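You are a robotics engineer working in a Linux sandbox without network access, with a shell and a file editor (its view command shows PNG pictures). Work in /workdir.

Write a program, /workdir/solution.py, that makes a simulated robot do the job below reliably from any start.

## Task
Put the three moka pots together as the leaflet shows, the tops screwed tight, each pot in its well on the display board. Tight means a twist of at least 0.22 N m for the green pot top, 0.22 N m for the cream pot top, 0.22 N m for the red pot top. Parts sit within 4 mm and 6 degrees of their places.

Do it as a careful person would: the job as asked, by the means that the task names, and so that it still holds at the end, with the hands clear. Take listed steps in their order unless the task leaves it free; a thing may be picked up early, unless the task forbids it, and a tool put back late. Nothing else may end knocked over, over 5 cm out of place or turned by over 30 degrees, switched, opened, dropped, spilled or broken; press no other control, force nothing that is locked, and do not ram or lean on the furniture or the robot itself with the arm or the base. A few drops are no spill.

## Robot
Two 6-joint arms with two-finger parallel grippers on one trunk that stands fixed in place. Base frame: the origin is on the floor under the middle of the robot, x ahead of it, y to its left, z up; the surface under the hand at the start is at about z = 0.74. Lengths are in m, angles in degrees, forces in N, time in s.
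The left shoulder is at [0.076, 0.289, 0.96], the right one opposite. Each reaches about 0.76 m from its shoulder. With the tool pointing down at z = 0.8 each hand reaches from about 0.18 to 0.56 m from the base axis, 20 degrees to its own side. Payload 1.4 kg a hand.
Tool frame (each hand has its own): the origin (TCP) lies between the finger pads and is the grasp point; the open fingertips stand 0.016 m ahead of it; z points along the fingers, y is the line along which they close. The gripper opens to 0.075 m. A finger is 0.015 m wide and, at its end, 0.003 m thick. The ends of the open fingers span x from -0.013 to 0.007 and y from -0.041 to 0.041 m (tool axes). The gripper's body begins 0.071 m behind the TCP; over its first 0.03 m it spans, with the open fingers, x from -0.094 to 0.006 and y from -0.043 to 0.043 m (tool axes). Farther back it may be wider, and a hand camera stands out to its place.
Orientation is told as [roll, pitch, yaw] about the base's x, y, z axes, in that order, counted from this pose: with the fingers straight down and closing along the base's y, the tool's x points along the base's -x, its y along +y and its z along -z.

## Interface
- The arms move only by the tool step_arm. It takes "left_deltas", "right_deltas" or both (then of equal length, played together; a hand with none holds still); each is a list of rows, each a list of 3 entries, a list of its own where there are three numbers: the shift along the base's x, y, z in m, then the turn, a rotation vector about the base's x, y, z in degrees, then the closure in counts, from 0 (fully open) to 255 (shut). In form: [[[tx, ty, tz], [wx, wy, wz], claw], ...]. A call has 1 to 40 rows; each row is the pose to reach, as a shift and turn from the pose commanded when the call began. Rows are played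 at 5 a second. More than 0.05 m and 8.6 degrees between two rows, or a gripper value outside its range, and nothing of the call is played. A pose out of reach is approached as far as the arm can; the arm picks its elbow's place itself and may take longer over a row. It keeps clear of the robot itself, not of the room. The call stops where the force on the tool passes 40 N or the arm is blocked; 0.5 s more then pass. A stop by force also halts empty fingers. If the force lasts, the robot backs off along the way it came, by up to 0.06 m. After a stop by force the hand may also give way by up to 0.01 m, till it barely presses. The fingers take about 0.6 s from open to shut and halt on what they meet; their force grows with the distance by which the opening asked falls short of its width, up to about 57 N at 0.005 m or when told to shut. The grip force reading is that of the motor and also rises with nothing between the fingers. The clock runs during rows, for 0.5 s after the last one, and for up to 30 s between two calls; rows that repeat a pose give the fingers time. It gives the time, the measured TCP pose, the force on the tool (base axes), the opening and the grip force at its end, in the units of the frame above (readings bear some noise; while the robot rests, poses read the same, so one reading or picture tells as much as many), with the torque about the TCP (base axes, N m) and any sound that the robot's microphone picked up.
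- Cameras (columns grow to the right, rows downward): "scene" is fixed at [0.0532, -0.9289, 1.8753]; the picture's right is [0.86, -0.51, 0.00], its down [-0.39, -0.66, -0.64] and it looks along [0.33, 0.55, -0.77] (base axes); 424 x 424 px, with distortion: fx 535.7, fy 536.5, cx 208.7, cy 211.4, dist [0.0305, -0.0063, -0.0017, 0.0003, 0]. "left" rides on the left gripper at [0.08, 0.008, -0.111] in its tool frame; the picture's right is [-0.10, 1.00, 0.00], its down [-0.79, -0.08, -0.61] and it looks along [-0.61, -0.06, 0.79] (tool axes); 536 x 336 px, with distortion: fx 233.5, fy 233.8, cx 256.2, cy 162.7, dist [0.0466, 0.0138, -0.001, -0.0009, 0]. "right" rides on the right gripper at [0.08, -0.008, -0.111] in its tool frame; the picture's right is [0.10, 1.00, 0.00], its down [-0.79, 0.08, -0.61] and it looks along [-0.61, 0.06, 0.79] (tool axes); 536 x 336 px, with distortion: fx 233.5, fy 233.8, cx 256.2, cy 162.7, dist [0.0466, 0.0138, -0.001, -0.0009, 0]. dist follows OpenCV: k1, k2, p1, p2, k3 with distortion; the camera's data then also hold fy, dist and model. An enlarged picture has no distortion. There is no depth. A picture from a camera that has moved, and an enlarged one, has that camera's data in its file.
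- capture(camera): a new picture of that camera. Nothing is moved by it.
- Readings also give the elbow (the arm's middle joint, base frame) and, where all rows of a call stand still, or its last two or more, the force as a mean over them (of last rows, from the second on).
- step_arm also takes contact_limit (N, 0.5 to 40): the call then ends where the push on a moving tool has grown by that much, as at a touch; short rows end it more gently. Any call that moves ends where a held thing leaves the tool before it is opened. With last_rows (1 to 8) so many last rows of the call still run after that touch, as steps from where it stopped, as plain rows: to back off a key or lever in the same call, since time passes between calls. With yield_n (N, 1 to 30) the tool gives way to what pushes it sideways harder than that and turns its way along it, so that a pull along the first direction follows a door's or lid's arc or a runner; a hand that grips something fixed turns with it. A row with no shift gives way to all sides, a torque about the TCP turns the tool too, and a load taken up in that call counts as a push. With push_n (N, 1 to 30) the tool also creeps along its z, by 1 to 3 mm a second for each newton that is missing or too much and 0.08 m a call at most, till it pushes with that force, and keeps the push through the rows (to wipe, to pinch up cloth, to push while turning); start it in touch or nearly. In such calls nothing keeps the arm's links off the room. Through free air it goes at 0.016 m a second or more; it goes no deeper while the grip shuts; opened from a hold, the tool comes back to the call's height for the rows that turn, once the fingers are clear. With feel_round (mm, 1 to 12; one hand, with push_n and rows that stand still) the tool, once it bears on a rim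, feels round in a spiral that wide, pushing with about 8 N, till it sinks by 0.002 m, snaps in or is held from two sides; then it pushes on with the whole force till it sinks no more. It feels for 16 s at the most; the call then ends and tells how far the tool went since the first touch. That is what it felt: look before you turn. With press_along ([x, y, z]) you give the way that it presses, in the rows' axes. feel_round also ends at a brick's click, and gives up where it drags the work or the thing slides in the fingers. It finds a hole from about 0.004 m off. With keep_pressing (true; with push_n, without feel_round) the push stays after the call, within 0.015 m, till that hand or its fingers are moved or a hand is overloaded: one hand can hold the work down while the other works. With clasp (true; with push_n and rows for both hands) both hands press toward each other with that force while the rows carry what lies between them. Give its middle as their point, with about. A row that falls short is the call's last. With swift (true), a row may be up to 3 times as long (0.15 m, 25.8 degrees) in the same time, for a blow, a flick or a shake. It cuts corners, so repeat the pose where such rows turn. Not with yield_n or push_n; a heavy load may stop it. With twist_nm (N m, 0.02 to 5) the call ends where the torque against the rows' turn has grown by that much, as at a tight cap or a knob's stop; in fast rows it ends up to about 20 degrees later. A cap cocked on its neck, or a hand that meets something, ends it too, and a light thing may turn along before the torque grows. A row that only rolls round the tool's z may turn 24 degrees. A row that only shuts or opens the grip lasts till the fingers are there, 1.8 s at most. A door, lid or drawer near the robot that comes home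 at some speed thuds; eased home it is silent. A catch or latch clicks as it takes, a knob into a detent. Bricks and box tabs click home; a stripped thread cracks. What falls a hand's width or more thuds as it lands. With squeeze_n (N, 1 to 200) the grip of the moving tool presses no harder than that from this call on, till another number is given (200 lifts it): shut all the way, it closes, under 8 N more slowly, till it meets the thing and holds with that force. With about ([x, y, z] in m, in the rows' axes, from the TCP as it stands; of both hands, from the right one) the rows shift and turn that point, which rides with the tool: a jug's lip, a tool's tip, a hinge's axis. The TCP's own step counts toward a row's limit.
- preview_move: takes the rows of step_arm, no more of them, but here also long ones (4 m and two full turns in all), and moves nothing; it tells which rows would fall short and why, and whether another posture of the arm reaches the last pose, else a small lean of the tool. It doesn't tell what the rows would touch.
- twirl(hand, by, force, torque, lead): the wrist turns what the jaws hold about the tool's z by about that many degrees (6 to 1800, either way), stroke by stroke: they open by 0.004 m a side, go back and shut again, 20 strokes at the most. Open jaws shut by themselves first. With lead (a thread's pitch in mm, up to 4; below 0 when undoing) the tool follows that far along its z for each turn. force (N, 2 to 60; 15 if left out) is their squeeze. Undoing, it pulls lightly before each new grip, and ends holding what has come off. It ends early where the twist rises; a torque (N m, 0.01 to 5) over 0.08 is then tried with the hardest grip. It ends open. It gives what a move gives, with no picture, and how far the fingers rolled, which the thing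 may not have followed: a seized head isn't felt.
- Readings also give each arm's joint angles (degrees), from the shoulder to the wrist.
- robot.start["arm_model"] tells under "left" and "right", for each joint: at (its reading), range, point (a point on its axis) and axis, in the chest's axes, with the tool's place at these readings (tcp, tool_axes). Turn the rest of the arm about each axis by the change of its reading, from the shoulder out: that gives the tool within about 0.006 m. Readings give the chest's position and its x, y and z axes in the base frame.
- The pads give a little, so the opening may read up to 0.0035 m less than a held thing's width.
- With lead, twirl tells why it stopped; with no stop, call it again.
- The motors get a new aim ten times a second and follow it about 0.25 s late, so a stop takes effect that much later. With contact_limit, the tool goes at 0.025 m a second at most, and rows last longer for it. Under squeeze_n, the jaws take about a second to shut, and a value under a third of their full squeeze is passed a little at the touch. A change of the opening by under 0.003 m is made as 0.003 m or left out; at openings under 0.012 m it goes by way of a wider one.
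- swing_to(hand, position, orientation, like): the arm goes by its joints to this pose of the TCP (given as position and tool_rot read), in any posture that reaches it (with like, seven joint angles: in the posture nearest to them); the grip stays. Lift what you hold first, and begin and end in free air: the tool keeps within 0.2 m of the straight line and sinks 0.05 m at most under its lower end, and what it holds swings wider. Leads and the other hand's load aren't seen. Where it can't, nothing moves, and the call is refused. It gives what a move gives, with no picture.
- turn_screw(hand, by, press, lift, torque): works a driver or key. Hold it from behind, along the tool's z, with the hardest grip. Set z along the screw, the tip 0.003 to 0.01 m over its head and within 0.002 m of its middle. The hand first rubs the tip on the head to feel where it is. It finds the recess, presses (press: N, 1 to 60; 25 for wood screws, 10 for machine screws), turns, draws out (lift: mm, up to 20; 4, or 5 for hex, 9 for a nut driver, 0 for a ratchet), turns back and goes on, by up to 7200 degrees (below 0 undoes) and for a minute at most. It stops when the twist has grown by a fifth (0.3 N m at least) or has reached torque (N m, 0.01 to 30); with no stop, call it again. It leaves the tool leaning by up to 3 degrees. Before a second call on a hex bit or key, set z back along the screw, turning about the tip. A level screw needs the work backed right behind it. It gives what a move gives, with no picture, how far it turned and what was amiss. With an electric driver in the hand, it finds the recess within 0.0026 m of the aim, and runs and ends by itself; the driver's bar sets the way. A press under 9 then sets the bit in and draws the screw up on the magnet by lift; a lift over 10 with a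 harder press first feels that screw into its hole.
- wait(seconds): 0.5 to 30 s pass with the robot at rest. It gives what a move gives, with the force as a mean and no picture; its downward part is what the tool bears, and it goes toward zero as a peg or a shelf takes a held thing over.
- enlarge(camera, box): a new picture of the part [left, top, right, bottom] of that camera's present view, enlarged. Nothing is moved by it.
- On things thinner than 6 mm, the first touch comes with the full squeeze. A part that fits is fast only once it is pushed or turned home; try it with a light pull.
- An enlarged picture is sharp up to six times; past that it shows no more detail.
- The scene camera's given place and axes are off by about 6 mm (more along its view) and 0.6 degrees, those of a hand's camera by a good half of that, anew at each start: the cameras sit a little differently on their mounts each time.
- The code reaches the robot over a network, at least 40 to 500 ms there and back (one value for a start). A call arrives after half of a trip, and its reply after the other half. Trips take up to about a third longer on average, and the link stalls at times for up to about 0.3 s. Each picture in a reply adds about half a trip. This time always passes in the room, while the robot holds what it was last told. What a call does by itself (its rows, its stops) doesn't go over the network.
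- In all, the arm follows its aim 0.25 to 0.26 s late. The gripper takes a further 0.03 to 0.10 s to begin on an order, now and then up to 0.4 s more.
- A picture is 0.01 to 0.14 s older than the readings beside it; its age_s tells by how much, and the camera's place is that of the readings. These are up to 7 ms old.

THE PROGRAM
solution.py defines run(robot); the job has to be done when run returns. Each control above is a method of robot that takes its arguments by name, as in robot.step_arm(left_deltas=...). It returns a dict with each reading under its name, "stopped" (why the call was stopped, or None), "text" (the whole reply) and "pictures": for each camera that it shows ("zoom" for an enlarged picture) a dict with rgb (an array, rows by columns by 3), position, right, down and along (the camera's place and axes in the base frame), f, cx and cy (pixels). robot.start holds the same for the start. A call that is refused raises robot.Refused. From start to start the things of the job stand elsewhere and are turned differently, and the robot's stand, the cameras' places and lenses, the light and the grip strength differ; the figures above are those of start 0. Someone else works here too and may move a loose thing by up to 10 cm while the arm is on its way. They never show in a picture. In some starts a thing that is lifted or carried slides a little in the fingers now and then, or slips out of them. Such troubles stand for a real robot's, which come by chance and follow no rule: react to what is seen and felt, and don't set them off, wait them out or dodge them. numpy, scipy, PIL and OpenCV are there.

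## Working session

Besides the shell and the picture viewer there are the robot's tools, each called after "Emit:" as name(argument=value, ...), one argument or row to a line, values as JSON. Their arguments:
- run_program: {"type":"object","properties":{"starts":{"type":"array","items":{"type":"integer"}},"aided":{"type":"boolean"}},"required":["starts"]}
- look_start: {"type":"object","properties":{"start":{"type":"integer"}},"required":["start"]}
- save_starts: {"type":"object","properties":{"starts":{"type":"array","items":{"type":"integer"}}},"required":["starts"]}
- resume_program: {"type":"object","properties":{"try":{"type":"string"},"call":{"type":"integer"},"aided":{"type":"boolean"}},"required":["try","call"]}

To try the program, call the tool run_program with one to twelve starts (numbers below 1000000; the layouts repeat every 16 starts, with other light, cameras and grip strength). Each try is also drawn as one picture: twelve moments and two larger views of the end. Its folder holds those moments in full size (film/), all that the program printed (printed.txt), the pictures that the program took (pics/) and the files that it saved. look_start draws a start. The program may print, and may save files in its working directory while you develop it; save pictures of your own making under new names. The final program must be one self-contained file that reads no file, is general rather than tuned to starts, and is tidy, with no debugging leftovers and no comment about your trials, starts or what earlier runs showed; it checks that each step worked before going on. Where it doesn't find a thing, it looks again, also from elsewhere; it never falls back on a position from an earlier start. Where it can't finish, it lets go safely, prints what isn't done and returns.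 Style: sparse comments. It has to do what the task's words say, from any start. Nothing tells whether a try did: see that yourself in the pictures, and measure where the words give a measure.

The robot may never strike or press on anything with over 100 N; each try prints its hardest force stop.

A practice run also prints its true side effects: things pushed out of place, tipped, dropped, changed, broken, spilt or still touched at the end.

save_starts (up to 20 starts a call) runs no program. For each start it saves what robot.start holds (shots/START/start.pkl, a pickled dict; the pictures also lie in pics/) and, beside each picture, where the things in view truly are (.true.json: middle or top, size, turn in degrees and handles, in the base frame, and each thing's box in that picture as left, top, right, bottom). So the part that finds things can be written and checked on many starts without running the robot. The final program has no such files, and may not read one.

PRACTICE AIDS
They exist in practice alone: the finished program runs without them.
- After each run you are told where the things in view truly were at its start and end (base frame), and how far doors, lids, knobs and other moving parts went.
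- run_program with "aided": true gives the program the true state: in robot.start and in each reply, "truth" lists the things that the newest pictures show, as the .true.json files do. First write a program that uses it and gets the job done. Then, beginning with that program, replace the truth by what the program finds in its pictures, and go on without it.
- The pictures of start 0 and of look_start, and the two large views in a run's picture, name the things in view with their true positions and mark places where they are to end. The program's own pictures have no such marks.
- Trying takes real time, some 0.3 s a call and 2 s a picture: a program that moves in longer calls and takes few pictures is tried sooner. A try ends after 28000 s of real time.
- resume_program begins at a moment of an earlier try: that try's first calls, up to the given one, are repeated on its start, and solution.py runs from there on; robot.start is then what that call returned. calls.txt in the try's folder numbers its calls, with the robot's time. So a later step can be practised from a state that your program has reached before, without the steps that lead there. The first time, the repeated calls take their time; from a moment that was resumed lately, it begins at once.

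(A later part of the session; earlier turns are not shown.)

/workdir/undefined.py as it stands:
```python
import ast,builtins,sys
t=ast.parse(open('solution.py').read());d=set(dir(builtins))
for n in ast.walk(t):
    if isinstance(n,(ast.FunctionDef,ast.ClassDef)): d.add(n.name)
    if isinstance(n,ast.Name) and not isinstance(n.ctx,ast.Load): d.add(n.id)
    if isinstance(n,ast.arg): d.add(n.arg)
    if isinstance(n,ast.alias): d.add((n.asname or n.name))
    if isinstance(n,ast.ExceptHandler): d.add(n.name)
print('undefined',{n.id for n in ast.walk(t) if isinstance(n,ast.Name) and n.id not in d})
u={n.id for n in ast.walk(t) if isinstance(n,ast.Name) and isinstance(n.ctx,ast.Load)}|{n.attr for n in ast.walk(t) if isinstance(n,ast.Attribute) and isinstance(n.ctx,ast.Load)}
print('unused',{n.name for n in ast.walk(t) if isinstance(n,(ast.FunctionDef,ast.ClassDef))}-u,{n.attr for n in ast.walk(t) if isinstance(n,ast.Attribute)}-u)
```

```bash
cd /workdir && ls && cat build.sh && wc -l src/*.py && ls runs | tail -15
```

```text
build.sh
cal1.py
cal2.py
cal3.py
calls.py
dev.py
devlib.py
ed.py
embed.py
exp1.py
exp2.py
exp3.py
exp4.py
exp5.py
exp6.py
exp_collect.py
exp_hand.py
exp_survey.py
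exp_zoom.py
hand1.py
hand2.py
kin0.py
lay.py
meas0.py
meas1.py
meas2.py
meas3.py
mk.sh
mont.py
off.py
pics
pics.py
rep.py
runs
shots
solution.py
src
start0
stats.py
sumlog.py
t1.py
t10.py
t11.py
t12.py
t13.py
t14.py
t15.py
t16.py
t17.py
t18.py
t19.py
t2.py
t2b.py
t3.py
t4.py
t5.py
t6.py
t7.py
t8.py
t9.py
tmp
undefined.py
x_drop.py
xlib.py
#!/bin/bash
# build.sh [dev] [extra.py]
cd /workdir; (cat src/*.py; if [ "$1" = dev ]; then cat dev.py $2; fi) > solution.py; python -c "import solution" && wc -l solution.py
   82 src/a_geom.py
  178 src/b_shapes.py
   37 src/b_shapes2.py
  129 src/c_view.py
  244 src/d_model.py
  111 src/e_camera.py
  128 src/f_arm.py
  187 src/g_find.py
  151 src/h_room.py
  242 src/i_plan.py
  315 src/j_job.py
 1804 total
026_start75
027_start74
028_start100
028_start101
028_start96
028_start97
028_start98
028_start99
029_start102
029_start103
029_start104
029_start105
029_start106
029_start107
029_start108
```

```bash
cd /workdir && ./build.sh && python undefined.py; for s in 104 107 108; do echo "== $s"; grep "DROP\|retrieve\|scores\|PICK\|hold\|TROUBLE\|END" runs/029_start$s/log.txt | cut -c1-220 | head -60; done
```

```text
1804 solution.py
undefined set()
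unused set() set()
== 104
#33 p20 t47 PICK large boiler left tilt 15 yaw -4 cost 18
#42 p22 t91   hold -0.6 l lag [-0.3  0.4  0.3] 0.2 F [-0.6  0.1  3. ] Tz -0.01 gap 60.4
#56 p26 t107 PICK medium boiler left tilt 0 yaw -55 cost 4
#65 p28 t122   hold -0.5 l lag [ 0.1 -1.   0.1] -0.3 F [-0.4  0.5  0.1] Tz 0.01 gap 53.5
#79 p32 t137 PICK small boiler left tilt 0 yaw 20 cost 1
#88 p34 t152   hold -1.1 l lag [ 0.2  0.1  0.8] -0.0 F [-5.5 -1.8  1.6] Tz -0.06 gap 45.9
#101 p38 t166 PICK large funnel left tilt 20 yaw -14 cost 23
#110 p40 t180   hold -1.2 l lag [-0.2 -0.9  0.4] -0.1 F [ 0.8 -0.6  0.8] Tz -0.04 gap 57.8
#114 p40 t186 EVENT DROP large funnel [ 424.5   52.   801.6]
#116 p40 t188 TROUBLE in mount let fall on purpose
#135 p48 t211 retrieve True large funnel [397.  -61.1 746.2] tilt 63.0 | err [-55.  -71.1  21.2] tilt 41 yaw 109
#135 p48 t211 scores 0.48 d77 t60; 0.47 d75 t60; 0.48 d77 t60;
#135 p48 t211 PICK large funnel left tilt 70 yaw -17 cost 145
#143 p50 t261 TROUBLE in pick the hand did not get to the large funnel
#145 p50 t264 PICK medium funnel left tilt 0 yaw 81 cost 11
#153 p52 t277   hold -1.2 l lag [ 0.9  0.6 -0.7] -0.1 F [ 2.3 -1.5  1.7] Tz 0.01 gap 50.8
#155 p52 t280 EVENT DROP medium funnel [ 451.4   53.1  838.1]
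#157 p52 t283 TROUBLE in mount let fall on purpose
#176 p60 t307 retrieve True medium funnel [ 451.9   53.8  746.3] tilt 0.5 | err [ 0.9  2.8  0.3] tilt 1 yaw -91
#176 p60 t307 scores 0.77 d4 t0; 0.72 d8 t0; 0.21 d200 t0;
#176 p60 t307 PICK medium funnel left tilt 5 yaw -32 cost 6
#185 p62 t334   hold -1.2 l lag [-0.5 -0.   0.6] 0.2 F [ 2.1 -2.1  1.8] Tz 0.04 gap 50.8
#198 p66 t350 PICK small funnel right tilt 15 yaw 26 cost 16
#207 p68 t370   hold -1.1 r lag [ 0.3  0.9  1.8] 0.1 F [ 0.7  0.4  1.7] Tz 0.00 gap 43.9
#210 p68 t374 EVENT DROP small funnel [415.1 -14.7 834.8]
#212 p68 t377 TROUBLE in mount let fall on purpose
#231 p76 t400 retrieve True small funnel [407.3 -68.8 749. ] tilt 71.8 | err [ 21.3   6.2  22. ] tilt 72 yaw 176
#231 p76 t400 scores 0.52 d3 t79; 0.49 d8 t79; 0.42 d136 t35;
#231 p76 t400 TROUBLE in taking no way was found to take the small funnel
#233 p76 t432 PICK large funnel right tilt 60 yaw 5 cost 124
#236 p77 t443 TROUBLE in pick a pose is out of the right arm's reach
#238 p77 t447 PICK large funnel right tilt 70 yaw 5 cost 127
#246 p79 t469 TROUBLE in hold the fingers missed the large funnel
#248 p79 t473 PICK small funnel left tilt -70 yaw 3 cost 186
#258 p81 t496   hold -1.1 l lag [-1.9  3.   1.8] -0.1 F [-6.3  6.7  1.7] Tz -0.05 gap 43.9
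#273 p85 t520 END cpu 257 ['large funnel [139.2 154.6 -46.2] tilt 55 yaw 237']
== 107
#38 p25 t46 PICK large boiler left tilt 25 yaw -23 cost 31
#48 p27 t92   hold -0.9 l lag [ 0.2 -1.2  1.1] -0.0 F [-2.7  1.6  1.4] Tz -0.01 gap 60.1
#62 p31 t107 PICK medium boiler left tilt 5 yaw -12 cost 6
#71 p33 t122   hold -0.4 l lag [-0.1 -0.6  0.2] -0.0 F [-0.2  0.  -0.4] Tz 0.02 gap 53.6
#85 p37 t136 PICK small boiler left tilt 5 yaw -10 cost 6
#94 p39 t150   hold -0.6 l lag [ 0.2  0.2  1.4] -0.1 F [ 1.6 -0.3  1.1] Tz 0.01 gap 46.4
#107 p43 t164 PICK large funnel right tilt 30 yaw 34 cost 33
#116 p45 t182   hold -1.0 r lag [-0.3 -0.8 -0. ] -0.0 F [ 2.8 -0.6  0.2] Tz 0.02 gap 58.0
#120 p45 t186 EVENT DROP large funnel [ 463.6 -132.4  788.3]
#122 p45 t189 TROUBLE in mount let fall on purpose
#141 p53 t209 retrieve True large funnel [ 461.8 -132.6  746.4] tilt 0.2 | err [ 1.8 -4.6  0.4] tilt 0 yaw -90
#141 p53 t209 scores 0.75 d5 t0; 0.63 d10 t0; 0.22 d202 t0;
#141 p53 t209 PICK large funnel right tilt 0 yaw -57 cost 8
#150 p55 t235   hold -1.0 r lag [-0.4 -0.5  0.3] 0.2 F [ 1.2  0.6  0.4] Tz 0.01 gap 58.0
#164 p59 t253 PICK medium funnel left tilt 30 yaw -31 cost 33
#173 p61 t272   hold -1.2 l lag [-0.1 -0.9  1.2] 0.1 F [ 1.8 -1.8  0.8] Tz 0.02 gap 50.8
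#175 p61 t274 EVENT DROP medium funnel [488.8 -17.8 832.3]
#177 p61 t277 TROUBLE in mount let fall on purpose
#196 p69 t298 retrieve True medium funnel [ 507.1 -100.5  740.7] tilt 60.0 | err [ -2.9 -29.5  20.7] tilt 53 yaw -93
#196 p69 t298 scores 0.43 d30 t61; 0.42 d28 t81; 0.43 d30 t61;
#196 p69 t298 PICK medium funnel left tilt -35 yaw -32 cost 75
#205 p71 t351 TROUBLE in hold the fingers missed the medium funnel
#207 p71 t354 PICK small funnel right tilt 20 yaw 15 cost 25
#217 p73 t374   hold -1.3 r lag [ 0.5 -0.2  1.1] -0.1 F [ 1.3  0.8  2.1] Tz 0.00 gap 43.7
#221 p73 t378 EVENT DROP small funnel [483.1 -79.1 793.3]
#223 p73 t381 TROUBLE in mount let fall on purpose
#242 p81 t402 retrieve True small funnel [482.3 -84.7 765.6] tilt 0.2 | err [ 2.3 -5.7  0.6] tilt 0 yaw -90
#242 p81 t402 scores 0.57 d15 t0; 0.39 d19 t0; 0.35 d43 t0;
#242 p81 t402 PICK small funnel right tilt 15 yaw 27 cost 17
#251 p83 t427   hold -1.1 r lag [-0.4 -0.1  0.7] -0.2 F [ 5.1  2.3  3.4] Tz -0.05 gap 43.9
#281 p95 t461 retrieve True medium funnel [388.6 -97.3 766.1] tilt 65.3 | err [-122.4  -28.3   46.1] tilt 52 yaw -99
#281 p95 t461 scores 0.36 d105 t61; 0.35 d108 t61; 0.36 d105 t61;
#281 p95 t461 PICK medium funnel right tilt 65 yaw 2 cost 75
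#290 p97 t517 TROUBLE in hold the fingers missed the medium funnel
#309 p105 t538 retrieve True medium funnel [520.5 -83.3 747.8] tilt 68.6 | err [  9.5 -14.3  27.8] tilt 52 yaw -99
#309 p105 t538 scores 0.43 d23 t81; 0.41 d24 t61; 0.36 d96 t81;
#309 p105 t538 PICK medium funnel right tilt -45 yaw 5 cost 112
#318 p107 t592 TROUBLE in hold the fingers missed the medium funnel
#322 p107 t599 END cpu 350 ['medium funnel [169.5 -25.4 -41.2] tilt 52 yaw -15']
== 108
#36 p23 t39 PICK large boiler left tilt 0 yaw -5 cost 5
#45 p25 t81   hold -0.4 l lag [ 0.1  0.2 -0.2] -0.1 F [-3.3 -0.8  0.3] Tz 0.03 gap 60.6
#59 p29 t96 PICK medium boiler left tilt 0 yaw 40 cost 4
#68 p31 t110   hold -0.8 l lag [-0.4 -0.7 -0.5] -0.1 F [ 0.5  1.  -0.4] Tz -0.01 gap 53.2
#81 p35 t124 PICK small boiler left tilt 20 yaw 7 cost 26
#90 p37 t138   hold -0.8 l lag [-0.7  0.6  0.2] 0.1 F [-8.1 -0.9 -0.4] Tz 0.01 gap 46.2
#104 p41 t151 PICK large funnel left tilt 0 yaw -18 cost 10
#113 p43 t163   hold -1.0 l lag [-0.5  0.2 -0.2] -0.2 F [ 1.   0.9 -0.5] Tz 0.02 gap 58.0
#117 p43 t168 EVENT DROP large funnel [ 406.   116.1  796.8]
#119 p43 t170 TROUBLE in mount let fall on purpose
#138 p51 t188 retrieve True large funnel [444.8 -49.5 734.2] tilt 49.6 | err [ 21.8 -91.5  13.2] tilt 60 yaw -151
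#138 p51 t188 scores 0.35 d72 t60; 0.34 d75 t60; 0.35 d72 t60;
#138 p51 t188 PICK large funnel left tilt -5 yaw -52 cost 32
#144 p53 t231 TROUBLE in look the large funnel is not where it was
#146 p53 t238 PICK medium funnel left tilt 0 yaw -31 cost 1
#154 p55 t250   hold -1.3 l lag [-0.9 -0.6  1. ] -0.0 F [ 1.9 -0.3  0. ] Tz -0.03 gap 50.7
#156 p55 t252 EVENT DROP medium funnel [ 464.3  143.5  830.4]
#158 p55 t254 TROUBLE in mount let fall on purpose
#177 p63 t273 retrieve True medium funnel [ 465.8  143.5  763.6] tilt 86.2 | err [-18.2  16.5  31.6] tilt 88 yaw -91
#177 p63 t273 scores 0.48 d18 t81; 0.45 d19 t81; 0.39 d93 t61;
#177 p63 t273 PICK medium funnel left tilt 95 yaw -1 cost 119
#186 p65 t320   hold -1.3 l lag [-1.7 -0.2 -0.5] 0.0 F [ 1.9 -0.3 -0.8] Tz -0.06 gap 50.7
#200 p69 t336 PICK medium funnel left tilt 20 yaw -76 cost 36
#208 p71 t349   hold -1.3 l lag [ 0.2 -0.1 -0.1] 0.2 F [ 1.5 -0.4  0.3] Tz 0.02 gap 50.7
#221 p75 t365 PICK small funnel left tilt 0 yaw -139 cost 19
#229 p77 t379   hold -1.1 l lag [ 0.6  0.5  0.8] 0.1 F [ 5.6 -4.2 -0.4] Tz -0.08 gap 43.9
#232 p77 t383 EVENT DROP small funnel [ 443.5   85.5  786.4]
#234 p77 t385 TROUBLE in mount let fall on purpose
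#253 p85 t406 retrieve True small funnel [ 443.3   70.6  749.2] tilt 49.7 | err [ 24.3   8.6  23.2] tilt 49 yaw -62
#253 p85 t406 scores 0.61 d19 t62; 0.53 d19 t62; 0.37 d31 t0;
#253 p85 t406 PICK small funnel left tilt -15 yaw -21 cost 44
#262 p87 t452   hold -1.1 l lag [ 0.5  0.5  1.4] -0.1 F [-0.5  1.   0.3] Tz -0.02 gap 43.9
#293 p99 t486 retrieve True large funnel [261.5 -42.2 757.5] tilt 79.2 | err [-162.5  -83.2   36.5] tilt 60 yaw -152
#293 p99 t486 scores 0.56 d154 t82; 0.53 d19 t60; 0.56 d154 t82;
#293 p99 t486 PICK large funnel left tilt 65 yaw 0 cost 159
#302 p101 t540 TROUBLE in hold the fingers missed the large funnel
#322 p109 t563 retrieve True large funnel [262.2 -48.4 750.5] tilt 70.5 | err [-161.8  -89.4   29.5] tilt 60 yaw -152
#322 p109 t563 scores 0.75 d18 t0; 0.57 d158 t60; 0.57 d158 t60;
#322 p109 t563 PICK large funnel right tilt 55 yaw 1 cost 71
#330 p111 t610 TROUBLE in hold the fingers missed the large funnel
#334 p111 t617 END cpu 509 ['large funnel [165.5 132.7 -40.2] tilt 60 yaw -65']
```

```bash
cd /workdir && cat src/j_job.py
```

```text
# ---------------------------------------------------------------- the job

TIGHT = 0.22
TRIES = 2
LOOKOUTS = ((20, 0.22), (10, 0.5), (-25, 0.5), (-55, 0.3), (-25, 0.22))


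def folded(arm, swing=50):
    return DEG * np.array([swing * arm.side, -15, 25, -10, 0, 0])


class Job:
    def __init__(self, robot):
        self.room = Room(robot)
        self.planner = Planner(self.room)
        self.steps = [Handling(self.room, pot[kind]) for kind in KINDS for pot in self.room.pots[::-1]]
        self.out = None

    def park(self, arm, swing=50):
        for stop in self.planner.route(arm, folded(arm, swing)):
            arm.bend(stop)
        if self.out is arm:
            self.out = None

    def travel(self, arm, T):
        if self.out not in (None, arm):
            self.park(self.out)
        self.out = arm
        arm.chain.drift(0.03)
        for stop in self.planner.route(arm, arm.chain.solve(arm.aim(T))):
            arm.bend(stop)

    def approach(self, arm, T, entry):
        """Travels to the upper station over T, or as near to it as the arm reaches."""
        far, near = stations(T, entry)
        poses = (blend(far, near, s) for s in (0, 0.3, 0.6))
        self.travel(arm, next((P for P in poses if arm.chain.angles_for(P, MARGIN / 4) is not None), near))

    def rise(self, arm, height):
        q = self.planner.raised(arm.chain, arm.chain.solve(arm.command), arm.pose[2, 3] + height)
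        arm.line(arm.chain.frames(q)[6], 0.008)

    def look_out(self, arm, heading, reach, box=None):
        """Looks from high up at the table, this far from the arm's base."""
        radius = float(np.clip(reach - 0.04, 0.18, 0.38))
        tilt = max(5 * DEG, math.atan2(reach - radius + 0.08, 0.33) - 20 * DEG)
        self.travel(arm, pose(arm.chain.base, rot_z(heading)) @ pose((radius, 0, 0), rot_y(-tilt)))
        return Shot(arm.picture(box), arm.camera)

    def look_round(self, point):
        shots, nearest = [], self.room.nearest_arm(point)
        for arm in sorted(self.room.arms, key=lambda arm: arm is not self.out):
            heading, reach = arm.chain.heading(point), norm((point - arm.chain.base)[:2])
            if arm is nearest or reach < 0.65:
                arm.open_to(Gripper.opening)
                shots += [self.look_out(arm, heading + side / reach, reach + farther, CLOSE)
                          for side, farther in ((0, 0.03), (0.09, -0.05), (0, -0.13), (-0.09, -0.05))]
        return shots

    def survey(self):
        """Finds all that stands loose, with the scene camera and both hands' cameras."""
        room = self.room
        loose = [thing for thing in room.things if thing.parent is None]
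        for arm in sorted(room.arms, key=lambda arm: arm is not self.out):
            self.park(arm, min((50, 80, 110, 135), key=lambda s: room.hidden_by(arm, folded(arm, s)) + 4e-5 * s))
        shots = [room.overview()]
        room.identify(shots, [thing for thing in loose if thing not in room.known])
        for arm in room.arms:
            some = [self.look_out(arm, swing * arm.side * DEG, reach) for swing, reach in LOOKOUTS]
            room.calibrate(arm, some)
            shots += some
        room.identify(shots, loose)
        room.identify(shots, [thing for thing in loose if thing not in room.known])

    def find(self, how):
        """Looks for a missing part round its last place, then everywhere."""
        room, part = self.room, how.part
        if room.board in room.known and part not in room.known and part.local is not None:
            room.retrieve(self.look_round(part.at), part, how.seat(), how.stack()[-1])
        for thing in (room.board, part):
            if thing not in room.known:
                self.survey()
            if thing not in room.known:
                raise Trouble(f"the {thing.shape.name} was not found")

    def reach(self, arm, how, yaw, tilt):
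        """Brings the fingers down at a part, looking twice on the way."""
        arm.open_to(how.free)
        self.approach(arm, how.grasp(yaw, tilt), how.rise())
        self.room.look(arm, [how.part])
        arm.ease(stations(how.grasp(yaw, tilt), how.rise())[1])
        self.room.look(arm, [how.part], CLOSE)
        grasp = how.grasp(yaw, tilt)
        if self.room.clearance([grasp], arm.gap, None, [how.part, *how.beneath()])[0] < 0.0005:
            raise Trouble(f"something is in the way at the {how.part.shape.name}")
        arm.creep(above(grasp, 0.006), contact_limit=18)
        arm.creep(grasp, contact_limit=18)
        if distance(arm.pose, grasp, 0.007, 6) > 1:
            raise Trouble(f"the hand did not get to the {how.part.shape.name}")

    def hold(self, arm, how):
        arm.grip(Gripper.opening if how.inside else 0, how.squeeze)
        if not how.holds(arm.gap):
            self.room.lose(how.part)
            raise Trouble(f"the fingers missed the {how.part.shape.name}")

    def pick(self, how):
        _, arm, yaw, tilt = self.planner.taking(how)
        self.reach(arm, how, yaw, tilt)
        self.hold(arm, how)
        how.part.put(inv(arm.pose) @ how.part.pose, spread(1.5, 1.5, 1, 2, 3, 2), arm.chain)
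        heights = np.arange(0.02, 0.09, 0.01)
        clear = self.room.clearance([above(arm.pose, h) for h in heights], arm.gap, self.room.load(arm))
        self.rise(arm, heights[np.argmax(clear > 0.004)])

    def check(self, arm, how, box, *others):
        """Makes sure of the part in the hand, which may have slid."""
        if not how.holds(arm.gap):
            raise Trouble(f"the {how.part.shape.name} slipped")
        self.room.estimate.loosen(how.part, spread(1.5, 0.3, 1.5, 1, 3, 0))
        self.room.look(arm, [how.part, *others], box)

    def place(self, arm, how):
        """Puts the held part into its seat or, if that is out of reach, on a free spot."""
        part = how.part
        spot, yaw = self.planner.putting(arm, how, [None, *self.planner.spots(how, arm)])
        entry, short = (0, -0.0005) if spot else (how.entry, how.short)

        def hand():
            return how.hand(part.local, spot, yaw)

        def stuck():
            return (arm.pose - hand())[2, 3] > how.stuck

        if not spot:
            self.travel(arm, self.planner.beside(arm, stations(hand(), entry)[0]))
            self.check(arm, how, None, how.board, how.stack()[-1])
        self.approach(arm, hand(), entry)
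        self.check(arm, how, None)
        for _ in range(3):
            arm.ease(stations(hand(), entry)[1])
            self.check(arm, how, CLOSE)
            arm.creep(above(hand(), entry + 0.003))
            arm.creep(above(hand(), short))
            if stuck():
                arm.stir(0.004)
            if not stuck():
                break
        arm.grip(how.free)
        self.leave(arm, how, hand() @ part.local)

    def leave(self, arm, how, place):
        """Draws back from a part and looks at it, in doubt from another side too."""
        room, part = self.room, how.part
        part.put(place, spread(2, 2, 2.5, 3, 3, 3))
        room.estimate.loosen(how.pot["boiler"], spread(1, 1, 0, 0, 0, 0))
        self.rise(arm, how.depth + 0.012)
        if abs(arm.gap - how.free) > 0.01:
            arm.grip(how.free)
        if room.look(arm, [part], CLOSE) < SURE or not how.sits():
            self.rise(arm, 0.04)
            self.travel(arm, self.planner.beside(arm, arm.pose))
            room.estimate.loosen(part, spread(2, 2, 2, 1, 1, 0))
            room.look(arm, [part])

    def press_home(self, how):
        """Pushes down the high side of a part that is cocked in its seat."""
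        part, arm = how.part, self.room.nearest_arm(how.part.at)

        def fingers(T):
            high = part.mark + (part.shape.radius - 0.003) * unit(part.pose[2, :3] * (1, 1, 0))
            return pose(apply(T, high) + Gripper.tip * UP, rot_z(arm.chain.heading(part.at)))

        arm.open_to(how.free)
        self.approach(arm, fingers(part.pose), 0)
        self.room.look(arm, [part])
        arm.open_to(0.004)
        arm.ease(stations(fingers(part.pose), 0)[1])
        home = pose(how.seat(), righting(part.pose) @ part.pose[:3, :3])
        with contextlib.suppress(Stopped):
            for T in (part.pose, home):
                arm.creep(fingers(T), contact_limit=18)
        self.rise(arm, 0.02)
        self.leave(arm, how, home)

    def stroke(self, arm, how, yaw, angle):
        """Turns a top clockwise, pressing it down so that its well brakes the boiler; gives the last twist."""
        push, twists = 24 - 2 * how.part.shape.size, []
        self.hold(arm, how)
        turns = np.linspace(0, angle, math.ceil(angle / DEG / 8) + 1)
        for chunk in np.array_split(turns, math.ceil(len(turns) / 5)):
            arm.play([arm.aim(above(how.grasp(yaw - turn, 0), -how.press)) for turn in chunk])
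            how.press = float(np.clip(how.press + (push - arm.force[2]) / 4000, 0.002, 0.025))
            twists.append(arm.torque[2])
        arm.move(how.grasp(yaw - angle, 0))
        arm.grip(how.free)
        how.part.local = how.part.local @ pose(R=rot_z(-angle))
        for thing, cov in ((how.board, spread(1, 1, 0, 0, 0, 0.5)), (how.base, spread(1, 1, 0, 0, 0, 0)),
                           (how.part, spread(0.5, 0.5, 1.5, 0.5, 0.5, 0))):
            self.room.estimate.loosen(thing, cov)
        return np.mean(twists[-3:]) - max(arm.torque[2], 0)

    def turn(self, how, tight):
        """Screws a top tight, then turns the whole pot on in its well till the handle points as in the leaflet."""
        arm, yaw, span = self.planner.turning(how)
        self.reach(arm, how, yaw, 0)
        play = 2 * DEG
        for _ in range(math.ceil(10 * math.pi / span)):
            angle = min(span, (how.askew() + play) % (2 * math.pi)) if tight else span
            tight |= self.stroke(arm, how, yaw, angle) > 1.25 * TIGHT
            if tight and abs(how.askew() + play) < 1.5 * DEG:
                break
            back = np.linspace(yaw - angle, yaw, math.ceil(angle / DEG / 8) + 1)
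            arm.play([arm.aim(how.grasp(y, 0)) for y in back])
            self.room.look(arm, [how.part], CLOSE)
            arm.move(how.grasp(yaw, 0))
        self.rise(arm, how.depth + 0.012)
        yaw = max((yaw, yaw - span), key=lambda y: abs(wrap(yaw_of(how.part.pose) - y)))
        self.approach(arm, how.grasp(yaw, 0), how.depth)
        self.room.look(arm, [how.part])
        if not (tight and how.sits(screwed=True)):
            raise Trouble(f"the {how.part.shape.name} did not screw down")
        how.settle(screwed=True)

    def screw(self, how):
        self.turn(how, tight=False)
        for _ in range(2):
            if not -4 * DEG < how.askew() < 2.5 * DEG:
                self.turn(how, tight=True)

    def mount(self, how):
        for count in range(6):
            self.find(how)
            if how.sits():
                how.settle()
                if how.inside:
                    self.screw(how)
                return
            if how.cocked() and count < 2:
                self.press_home(how)
                continue
            if not how.part.held:
                self.pick(how)
            self.place(self.out, how)
        raise Trouble(f"the {how.part.shape.name} did not go into its place")

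    def set_down(self, arm, how):
        """Lowers what the hand holds by touch, on to a free spot if there is a way to one."""
        part = how.part
        with contextlib.suppress(Trouble):
            spot, yaw = self.planner.putting(arm, how, self.planner.spots(how, arm))
            self.travel(arm, above(how.hand(part.local, spot, yaw), 0.04))
        with contextlib.suppress(Trouble):
            lowest = apply(part.pose, part.shape.skin)[:, 2].min()
            arm.move(above(arm.pose, TABLE - 0.002 - lowest), 0.004, contact_limit=14)
        arm.grip(how.free)
        part.put(part.pose, spread(3, 3, 3, 3, 3, 3))
        self.rise(arm, how.depth + 0.02)

    def recover(self, arm, how):
        part = how.part
        with contextlib.suppress(Trouble):
            if not part.held:
                arm.grip(how.free)
            self.rise(arm, 0.02 + (0 if part.held else how.depth))
        if part.held and not how.holds(arm.gap):
            self.room.lose(part.put(pose((*part.at[:2], TABLE)), np.zeros((6, 6))))
            arm.open_to(how.free)
            with contextlib.suppress(Trouble):
                self.rise(arm, 0.02)

    def next_step(self):
        """The steps come in the leaflet's order; one that keeps failing waits for the other pots."""
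        firsts = [next((how for how in self.steps if how.pot is pot and not how.done()), None)
                  for pot in self.room.pots[::-1]]
        return min((how for how in firsts if how and how.failures < 3 * TRIES), default=None,
                   key=lambda how: (how.failures >= 2 * TRIES, KINDS.index(how.part.shape.kind), how.failures >= TRIES))

    def work(self):
        self.survey()
        self.planner.note_table()
        while how := self.next_step():
            try:
                how.mounted = False
                self.unload(how if {how.part, how.board} <= set(self.room.known) else None)
                self.mount(how)
                how.mounted = True
            except Trouble as trouble:
                print(f"{how.part.shape.name}: {trouble}")
                how.failures += 1
                if self.out:
                    self.recover(self.out, how)

    def unload(self, but=None):
        for how in self.steps:
            if how.part.held and how is not but:
                self.set_down(self.out, how)

    def withdraw(self):
        self.unload()
        if self.out:
            self.park(self.out)


def run(robot):
    job = Job(robot)
    for stage in (job.work, job.withdraw):
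        try:
            stage()
        except (Trouble, robot.Refused) as trouble:
            print(f"stopped: {trouble}")
    missing = [how.part.shape.name for how in job.steps if not how.done()]
    print("not done: " + ", ".join(missing) if missing else "all three pots are put together")
```

```bash
cd /workdir && cat src/i_plan.py src/f_arm.py
```

```text
# ---------------------------------------------------------------- planning

class Handling:
    """How a part is held, and how it sits on the thing under it; the table is in mm."""

    def __init__(self, room, part):
        shape, pot = part.shape, room.pots[part.shape.size]
        n, h = 1000 * shape.neck, 1000 * shape.height
        under = {"funnel": "boiler", "plate": "funnel", "top": "boiler", "lid": "top"}.get(shape.kind)
        # fingertips' depth, gap on the part and off it, how deep it sits, and how far above that it enters,
        # is let go, counts as stuck
        *lengths, self.squeeze, self.max_tilt = {
            "boiler": (9, 2 * n, 2 * n + 20, 6, 6, -1, 2.2, 25, 70),
            "funnel": (5, 2 * n - 2, 2 * n + 18, h - 1.2, h, 6.5, 13, 22, 60),
            "plate": (5.5, 2 * n - 1.8, 2 * n + 18, 2.8, 3, 1, 5, 7, 40),
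            "top": (18, 2.3 * n - 18, 2.3 * n - 33, 4, 10, -1, 2.2, 200, 40),
            "lid": (13, 16, 40, 5, 5, -0.5, 2.4, 20, 50),
        }[shape.kind]
        self.depth, self.width, self.free, sunk, self.entry, self.short, self.stuck = np.array(lengths) / 1000
        self.part, self.pot, self.board, self.inside = part, pot, room.board, shape.kind == "top"
        self.free = min(self.free, Gripper.opening)
        self.base = pot[under] if under else room.board
        self.offset = (self.base.shape.height - sunk) * UP + (0 if under else Board.wells[shape.size])
        self.thread = 0.006 * self.inside
        self.press, self.mounted, self.failures = 0.004, False, 0

    def done(self):
        return self.mounted and self.part.parent is self.base

    def stack(self):
        """The board and the parts of this pot that are in their seats."""
        return [self.board] + [part for part in self.pot.values() if isinstance(part.parent, Frame)]

    def seat(self):
        return apply(self.base.pose, self.offset)

    def beneath(self):
        """What the part stands on or in, if it is at its seat."""
        return self.stack() if norm((self.part.at - self.seat())[:2]) < self.part.shape.radius else []

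    def grasp(self, yaw, tilt):
        """The hand's pose on the part; a top is held from inside, by its rim."""
        height = self.part.shape.height - (0 if self.inside else self.depth)
        if self.beneath():
            height = max(height, self.base.at[2] + self.base.shape.height + 0.001 - self.part.at[2])
        anchor = np.array([0.007, 0, self.depth - Gripper.tip] if self.inside else [0, 0, -Gripper.tip])
        anchor += (-0.0085 * math.sin(tilt), 0, 0.01 * max(0.0, 0.7 - math.cos(tilt)))
        R = righting(self.part.pose).T @ rot_z(yaw) @ rot_y(-tilt)
        return pose(apply(self.part.pose, height * UP), R) @ pose(-anchor)

    def rise(self):
        """How far the part stands above the fingertips that hold it."""
        return self.depth + self.part.shape.radius * norm(self.part.pose[:2, 2])

    def misfit(self, screwed=False):
        """How far the part's rim is from its place, and the height along the thread that this is counted from."""
        off = apply(inv(self.base.pose) @ self.part.pose, self.part.mark) - self.part.mark - self.offset
        height = -self.thread if screwed else float(np.clip(off[2], -self.thread, 0))
        return off - height * UP, height

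    def sits(self, screwed=False):
        off, level = self.misfit(screwed)[0], self.part.pose[:3, 2] @ self.base.pose[:3, 2]
        return not self.part.held and norm(off[:2]) < 0.0032 and abs(off[2]) < 0.0025 and level > math.cos(4.5 * DEG)

    def settle(self, screwed=False):
        """From now on the part rides on its base."""
        off, height = self.misfit(screwed)
        turn = rot_z(yaw_of(inv(self.base.pose) @ self.part.pose))
        self.part.put(pose(self.offset + (*off[:2], height), turn), spread(0.6, 0.6, 0.3, 0.5, 0.5, 0), self.base)

    def cocked(self):
        return self.part.shape.kind == "funnel" and not self.part.held and norm(self.misfit()[0][:2]) < 0.008

    def askew(self):
        return wrap(yaw_of(self.part.pose) - yaw_of(self.board.pose))

    def holds(self, gap):
        return -0.004 < gap - self.width < (0.006 if self.inside else 0.002)

    def hand(self, in_hand, spot, yaw):
        """The hand's pose that brings the part it holds to a spot, or to its seat if that is None."""
        point, lean = spot or (self.seat(), 0)
        R = rot_z(-yaw_of(righting(in_hand))) @ righting(in_hand)
        return pose(point, rot_z(yaw)) @ self.part.shape.rest(lean) @ pose(-R @ in_hand[:3, 3], R)


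def stations(T, entry):
    """The two poses on the way down to T from which the hand looks."""
    near = above(T, entry + 0.012)
    return near @ pose(0.05 * UP), near


Plan = namedtuple("Plan", "cost arm yaw tilt")
MARGIN = DEG * np.array([5, 5, 9, 3, 20, 6])
ROLLS = DEG * np.arange(-110, 111, 10)


class Planner:
    def __init__(self, room):
        self.room = room
        self.rack, self.table = [], None

    def note_table(self):
        """The table is known to reach as far as things stand on it; the rack is where the plates begin."""
        room = self.room
        self.rack = [pot["plate"].at[:2] + (0.03, 0) for pot in room.pots if pot["plate"] in room.known]
        feet = [apply(thing.pose, thing.shape.foot)[:, :2] for thing in room.known]
        self.table = cv2.convexHull(np.vstack(feet).astype(np.float32))

    def stance(self, arm, point, hand_at, entry, gap, load, ignore, reserve=1.0, rolls=ROLLS):
        """The cost and the yaw of the best way to come down on a point."""
        options = [(math.inf, 0.0)]
        for yaw in arm.chain.heading(point) + rolls:
            poses = [hand_at(yaw), *stations(hand_at(yaw), entry)]
            angles = (arm.chain.angles_for(T, reserve * MARGIN) for T in poses if abs(T[2, 1]) < 0.1 / reserve)
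            angles = list(itertools.takewhile(lambda q: q is not None, angles))
            clear = self.room.clearance(poses, gap, load, ignore).min() if len(angles) == len(poses) else 0
            if clear > 0.004 * reserve:
                elbow, lean, roll = np.min(angles, 0)[2] / DEG, *np.abs(angles[0][4:]) / DEG
                cost = 0.1 * roll + 0.3 * lean + 0.5 * max(0, -30 - elbow) + 3000 * max(0, 0.015 - clear)
                options.append((cost, yaw))
        return min(options)

    def put_stance(self, arm, how, in_hand, spot, reserve=1.0):
        """A part that is laid on its side is turned across the arm, whose wrist can then lean either way."""
        point, lean = spot or (how.seat(), 0)
        entry, ignore = (0, []) if spot else (how.entry, how.stack())
        return self.stance(arm, point, functools.partial(how.hand, in_hand, spot), entry, max(how.width, how.free),
                           apply(in_hand, how.part.shape.hull), [how.part, *ignore], reserve,
                           ROLLS[np.abs(np.sign(lean) * np.cos(ROLLS) + 0.3) < 0.35])

    def spots(self, how, arm):
        """Free places on the table, each with a lean for the part; first those that suit the seat's arm too."""
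        shape = how.part.shape
        pts = np.array([(x, y, TABLE) for x in np.arange(0.23, 0.6, 0.015) for y in np.arange(-0.55, 0.55, 0.015)])
        inside = np.array([cv2.pointPolygonTest(self.table, p[:2], True) for p in pts])
        free = [thing.shape.distance(apply(inv(thing.pose), pts))
                for thing in self.room.placed() if thing is not how.part]
        free += [np.linalg.norm(pts[:, :2] - xy, axis=1) - 0.09 for xy in self.rack]
        free = np.min(free, 0) - shape.radius
        elsewhere = np.linalg.norm((pts - how.part.at)[:, :2], axis=1) > 0.08
        usable = np.flatnonzero((free > 0.015) & (inside > shape.radius - 0.01) & elsewhere)
        awkward = [np.abs(np.linalg.norm((pts - a.chain.base)[:, :2], axis=1) - 0.3) + 2 * np.maximum(0.07 - free, 0)
                   for a in (arm, self.room.nearest_arm(how.seat()))]
        points = [pts[i] for cost in (np.max(awkward, 0), awkward[0]) for i in usable[cost[usable].argsort()][:42:7]]
        leans = [0, shape.leans[0], -shape.leans[0]] if shape.leans and leaning(how.part.pose, 45) else [0]
        return [(point, lean) for lean in leans for point in points]

    def grasps(self, how, reserve):
        part, gap = how.part, max(how.width, how.free)
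        tilts = range(-30 * leaning(part.pose, 12), how.max_tilt + 1, 5)
        if leaning(part.pose, 30) and not how.inside:
            tilts = range(-120, 141, 5)
        for tilt, arm in itertools.product(sorted(tilts, key=abs), self.room.arms):
            grasp = functools.partial(how.grasp, tilt=tilt * DEG)
            cost, yaw = self.stance(arm, part.at, grasp, how.rise(), gap, None, [part, *how.beneath()], reserve)
            if cost < math.inf:
                yield Plan(abs(tilt) + cost, arm, yaw, tilt * DEG)

    def taking(self, how):
        """The best grasp that brings a part to its seat or, failing that, to a place for a second grasp."""
        best = Plan(math.inf, None, None, None)
        straight, spots = inv(how.grasp(0, 0)) @ how.part.pose, []
        if any(self.put_stance(arm, how, straight, None)[0] < math.inf for arm in self.room.arms):
            spots = self.spots(how, self.room.nearest_arm(how.part.at))
        for reserve in (1, 0.3):
            grasps = list(self.grasps(how, reserve))
            for spot in [None, *spots]:
                for plan in grasps:
                    if plan.cost < best.cost:
                        in_hand = inv(how.grasp(plan.yaw, plan.tilt)) @ how.part.pose
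                        cost = plan.cost + self.put_stance(plan.arm, how, in_hand, spot)[0]
                        best = plan._replace(cost=cost) if cost < best.cost else best
                if best.arm:
                    return best
        raise Trouble(f"no way was found to take the {how.part.shape.name}")

    def putting(self, arm, how, spots):
        """The first of the spots (None is the seat) where the held part can be put, with the yaw for it."""
        for spot in spots:
            cost, yaw = self.put_stance(arm, how, how.part.local, spot, 0.6)
            if cost < math.inf:
                return spot, yaw
        raise Trouble(f"no way was found to put the {how.part.shape.name} down")

    def beside(self, arm, T):
        """A pose near T from which what lies under T is seen from the side, past any held part."""
        load = self.room.load(arm)
        for side, back in ((0.1, 0.03), (0.12, 0.08), (0.07, 0)):
            poses = [T @ pose((0, y, back)) for y in (-side, side)]
            for aside in sorted(poses, key=lambda P: norm(P[:3, 3] - arm.pose[:3, 3])):
                clear = self.room.clearance([aside], arm.gap, load)[0]
                if clear > 0.025 and arm.chain.angles_for(aside, MARGIN) is not None:
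                    return aside
        return T

    def turning(self, how):
        """The arm for turning a top on its boiler, with the yaw that a stroke begins at and its length."""
        options = []
        for arm in self.room.arms:
            yaws = arm.chain.heading(how.part.at) + DEG * np.arange(100, -101, -10)
            poses = [[T, stations(T, how.depth)[1]] for T in (how.grasp(yaw, 0) for yaw in yaws)]
            fine = [all(arm.chain.angles_for(T, MARGIN) is not None for T in pair)
                    and self.room.clearance(pair, how.width, None, [how.part]).min() > 0.008 for pair in poses]
            for (run,) in ndimage.find_objects(ndimage.label(fine)[0]):
                span = yaws[run][0] - yaws[run][-1]
                options.append((span / norm(how.part.at - arm.chain.base), arm, yaws[run][0], span))
        if not options or max(option[3] for option in options) < 60 * DEG:
            raise Trouble(f"no way was found to turn the {how.part.shape.name}")
        return max(options, key=lambda option: option[0])[1:]

    @staticmethod
    def raised(chain, q, z):
        """The angles with the hand lifted to z, and drawn in as far as that needs."""
        T = chain.truly(q)
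        if z < T[2, 3] + 0.003:
            return q
        inward = unit((chain.base - T[:3, 3]) * (1, 1, 0))
        tries = (chain.angles_for(pose(d * inward) @ above(T, z - T[2, 3]), MARGIN / 2)
                 for d in np.arange(0, 0.2, 0.01))
        return next((angles for angles in tries if angles is not None), q)

    def route(self, arm, end):
        """The lowest way to these angles that keeps the hand and its load clear of everything."""
        chain, start = arm.chain, arm.chain.solve(arm.command)
        load = self.room.load(arm)
        ends = np.array([chain.truly(q)[:3, 3] for q in (start, end)])
        best = (-math.inf, None)
        for z in np.arange(ends[:, 2].min(), 1.06, 0.02):
            stops = [start, self.raised(chain, start, z), self.raised(chain, end, z), end]
            poses = np.array([chain.truly(q) for a, b in zip(stops, stops[1:])
                              for q in np.linspace(a, b, 2 + int(np.abs(b - a).max() / DEG / 2))])
            allowance = np.maximum(0.03 - np.linalg.norm(poses[:, None, :3, 3] - ends, axis=2).min(1), 0)
            clear = (self.room.clearance(poses, arm.gap, load) + allowance).min()
            best = max(best, (clear - 0.02 * (z - 0.9), stops[1:]), key=lambda option: option[0])
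            if clear > 0.022:
                break
        if best[0] < 0.006:
            raise Trouble(f"no free way was found for the {arm.name} arm")
        return best[1]


# ---------------------------------------------------------------- the arms

class Trouble(Exception):
    """A step did not work out."""


class Stopped(Trouble):
    """A move ended early."""


def reading(reply, side):
    return pose(reply[side + "_position"], Rotation.from_euler("xyz", reply[side + "_tool_rot"], True).as_matrix())


def distance(A, B, shift, turn):
    """The way from A to B, counted in steps of this shift (m) or turn (degrees)."""
    return max(norm(B[:3, 3] - A[:3, 3]) / shift, norm(rotvec(B[:3, :3] @ A[:3, :3].T)) / DEG / turn)


class Arm:
    def __init__(self, robot, estimate, name):
        self.robot, self.name, self.side = robot, name, 1 if name == "left" else -1
        self.chain = Chain(estimate, self.side, robot.start["chest position"])
        self.fingers = Frame(estimate, Gripper(Gripper.opening)).put(np.eye(4), np.zeros((6, 6)), self.chain)
        self.note(robot.start)
        self.command, self.claw = self.read, 0
        self.mount = inv(self.read) @ View(robot.start["pictures"][name]).given
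        self.camera = Camera(estimate, robot, name).put(self.mount, spread(2.7, 2.7, 3, 0.25, 0.25, 0.25), self.chain)

    def note(self, reply):
        self.read = reading(reply, self.name)
        self.force = np.array(reply[self.name + "_contact_force"])
        self.torque = np.array(reply[self.name + "_torque"])
        self.gap = self.fingers.shape.gap = reply[self.name + "_finger_gap"]
        self.chain.set(self.chain.solve(self.read))

    @property
    def pose(self):
        return self.chain.pose

    def picture(self, box=None):
        """A picture of the hand's camera, with the fingers measured and then masked."""
        view = self.camera.picture(box)
        self.read = view.given @ inv(self.mount)
        self.chain.set(self.chain.solve(self.read))
        self.camera.measure(view, self.fingers)
        view.cover([apply(inv(self.camera.local), corners) for corners in self.fingers.shape.solids()])
        return view

    def solids(self, q=None):
        """Corners of boxes round the arm's links."""
        frames = self.chain.frames(self.chain.angles if q is None else q)
        joints = [self.chain.base - 0.05 * UP] + [T[:3, 3] for T in frames[1:5]]
        links = [np.vstack([a + 0.04 * CUBE, b + 0.04 * CUBE]) for a, b in zip(joints, joints[1:])]
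        hand = [(0.045, 0, 0.1) + CUBE * (0.06, 0.065, 0.115), (-0.05, 0, 0.122) + CUBE * (0.06, 0.03, 0.025)]
        return links + [apply(frames[6], corners) for corners in hand]

    def play(self, aims, **options):
        """Plays poses, given as they are read, as rows."""
        for k in range(0, len(aims), 40):
            rows = [[(T[:3, 3] - self.command[:3, 3]).tolist(),
                     (rotvec(T[:3, :3] @ self.command[:3, :3].T) / DEG).tolist(), self.claw] for T in aims[k:k + 40]]
            try:
                reply = self.robot.step_arm(**{self.name + "_deltas": rows}, **options)
            except self.robot.Refused as refusal:
                raise Trouble(f"the {self.name} arm refused a move: {refusal}") from None
            self.note(reply)
            self.command = self.read if reply["stopped"] else aims[k:k + 40][-1]
            if reply["stopped"]:
                raise Stopped(reply["stopped"])
            if "out of reach" in reply["text"]:
                self.anchor(reply)

    def anchor(self, reply):
        """After a row that fell short, makes the pose that was reached the commanded one."""
        self.command = self.read
        with contextlib.suppress(self.robot.Refused):
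            self.note(self.robot.swing_to(hand=self.name, position=reply[self.name + "_position"],
                                          orientation=reply[self.name + "_tool_rot"],
                                          like=reply[self.name + "_joint angles"]))

    def aim(self, T):
        q = self.chain.angles_for(T)
        if q is None:
            raise Trouble(f"a pose is out of the {self.name} arm's reach")
        return self.chain.frames(q)[6]

    def line(self, aim, step, **options):
        n = max(1, math.ceil(distance(self.command, aim, step, 7)))
        self.play([blend(self.command, aim, (i + 1) / n) for i in range(n)], **options)

    def move(self, T, step=0.02, **options):
        self.line(self.aim(T), step, **options)

    def ease(self, T):
        """Comes down to T so slowly that the hand trails steadily."""
        over = above(T, 0.01)
        if self.chain.angles_for(over) is not None:
            self.move(over)
        self.move(T, 0.004)

    def stir(self, radius):
        turns = np.linspace(0, 6 * math.pi, 25)
        self.play([pose(rot_z(a) @ (radius * math.sin(a / 6), 0, 0)) @ self.command for a in turns])

    def creep(self, T, **options):
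        """Moves slowly by what is left from where the hand is to T."""
        aim = self.aim(T)
        self.line(pose(np.clip(self.command[:3, 3] - self.read[:3, 3], -0.005, 0.005)) @ aim, 0.004, **options)

    def bend(self, q1):
        q0, n = self.chain.solve(self.command), 1
        while np.abs(q1 - q0).max() > 0.2 * DEG:
            aims = [self.chain.frames(q0 + (q1 - q0) * i / n)[6] for i in range(n + 1)]
            worst = max(distance(a, b, 0.04, 8) for a, b in zip(aims, aims[1:]))
            if worst < 1:
                return self.play(aims[1:])
            n = math.ceil(n * worst + 0.01)

    def open_to(self, gap):
        """Sets the opening for the moves to come."""
        self.claw = int(np.clip(round(255 * (1 - gap / Gripper.opening)), 0, 255))

    def grip(self, gap, squeeze=200):
        self.open_to(gap)
        self.play([self.command], squeeze_n=squeeze)
```

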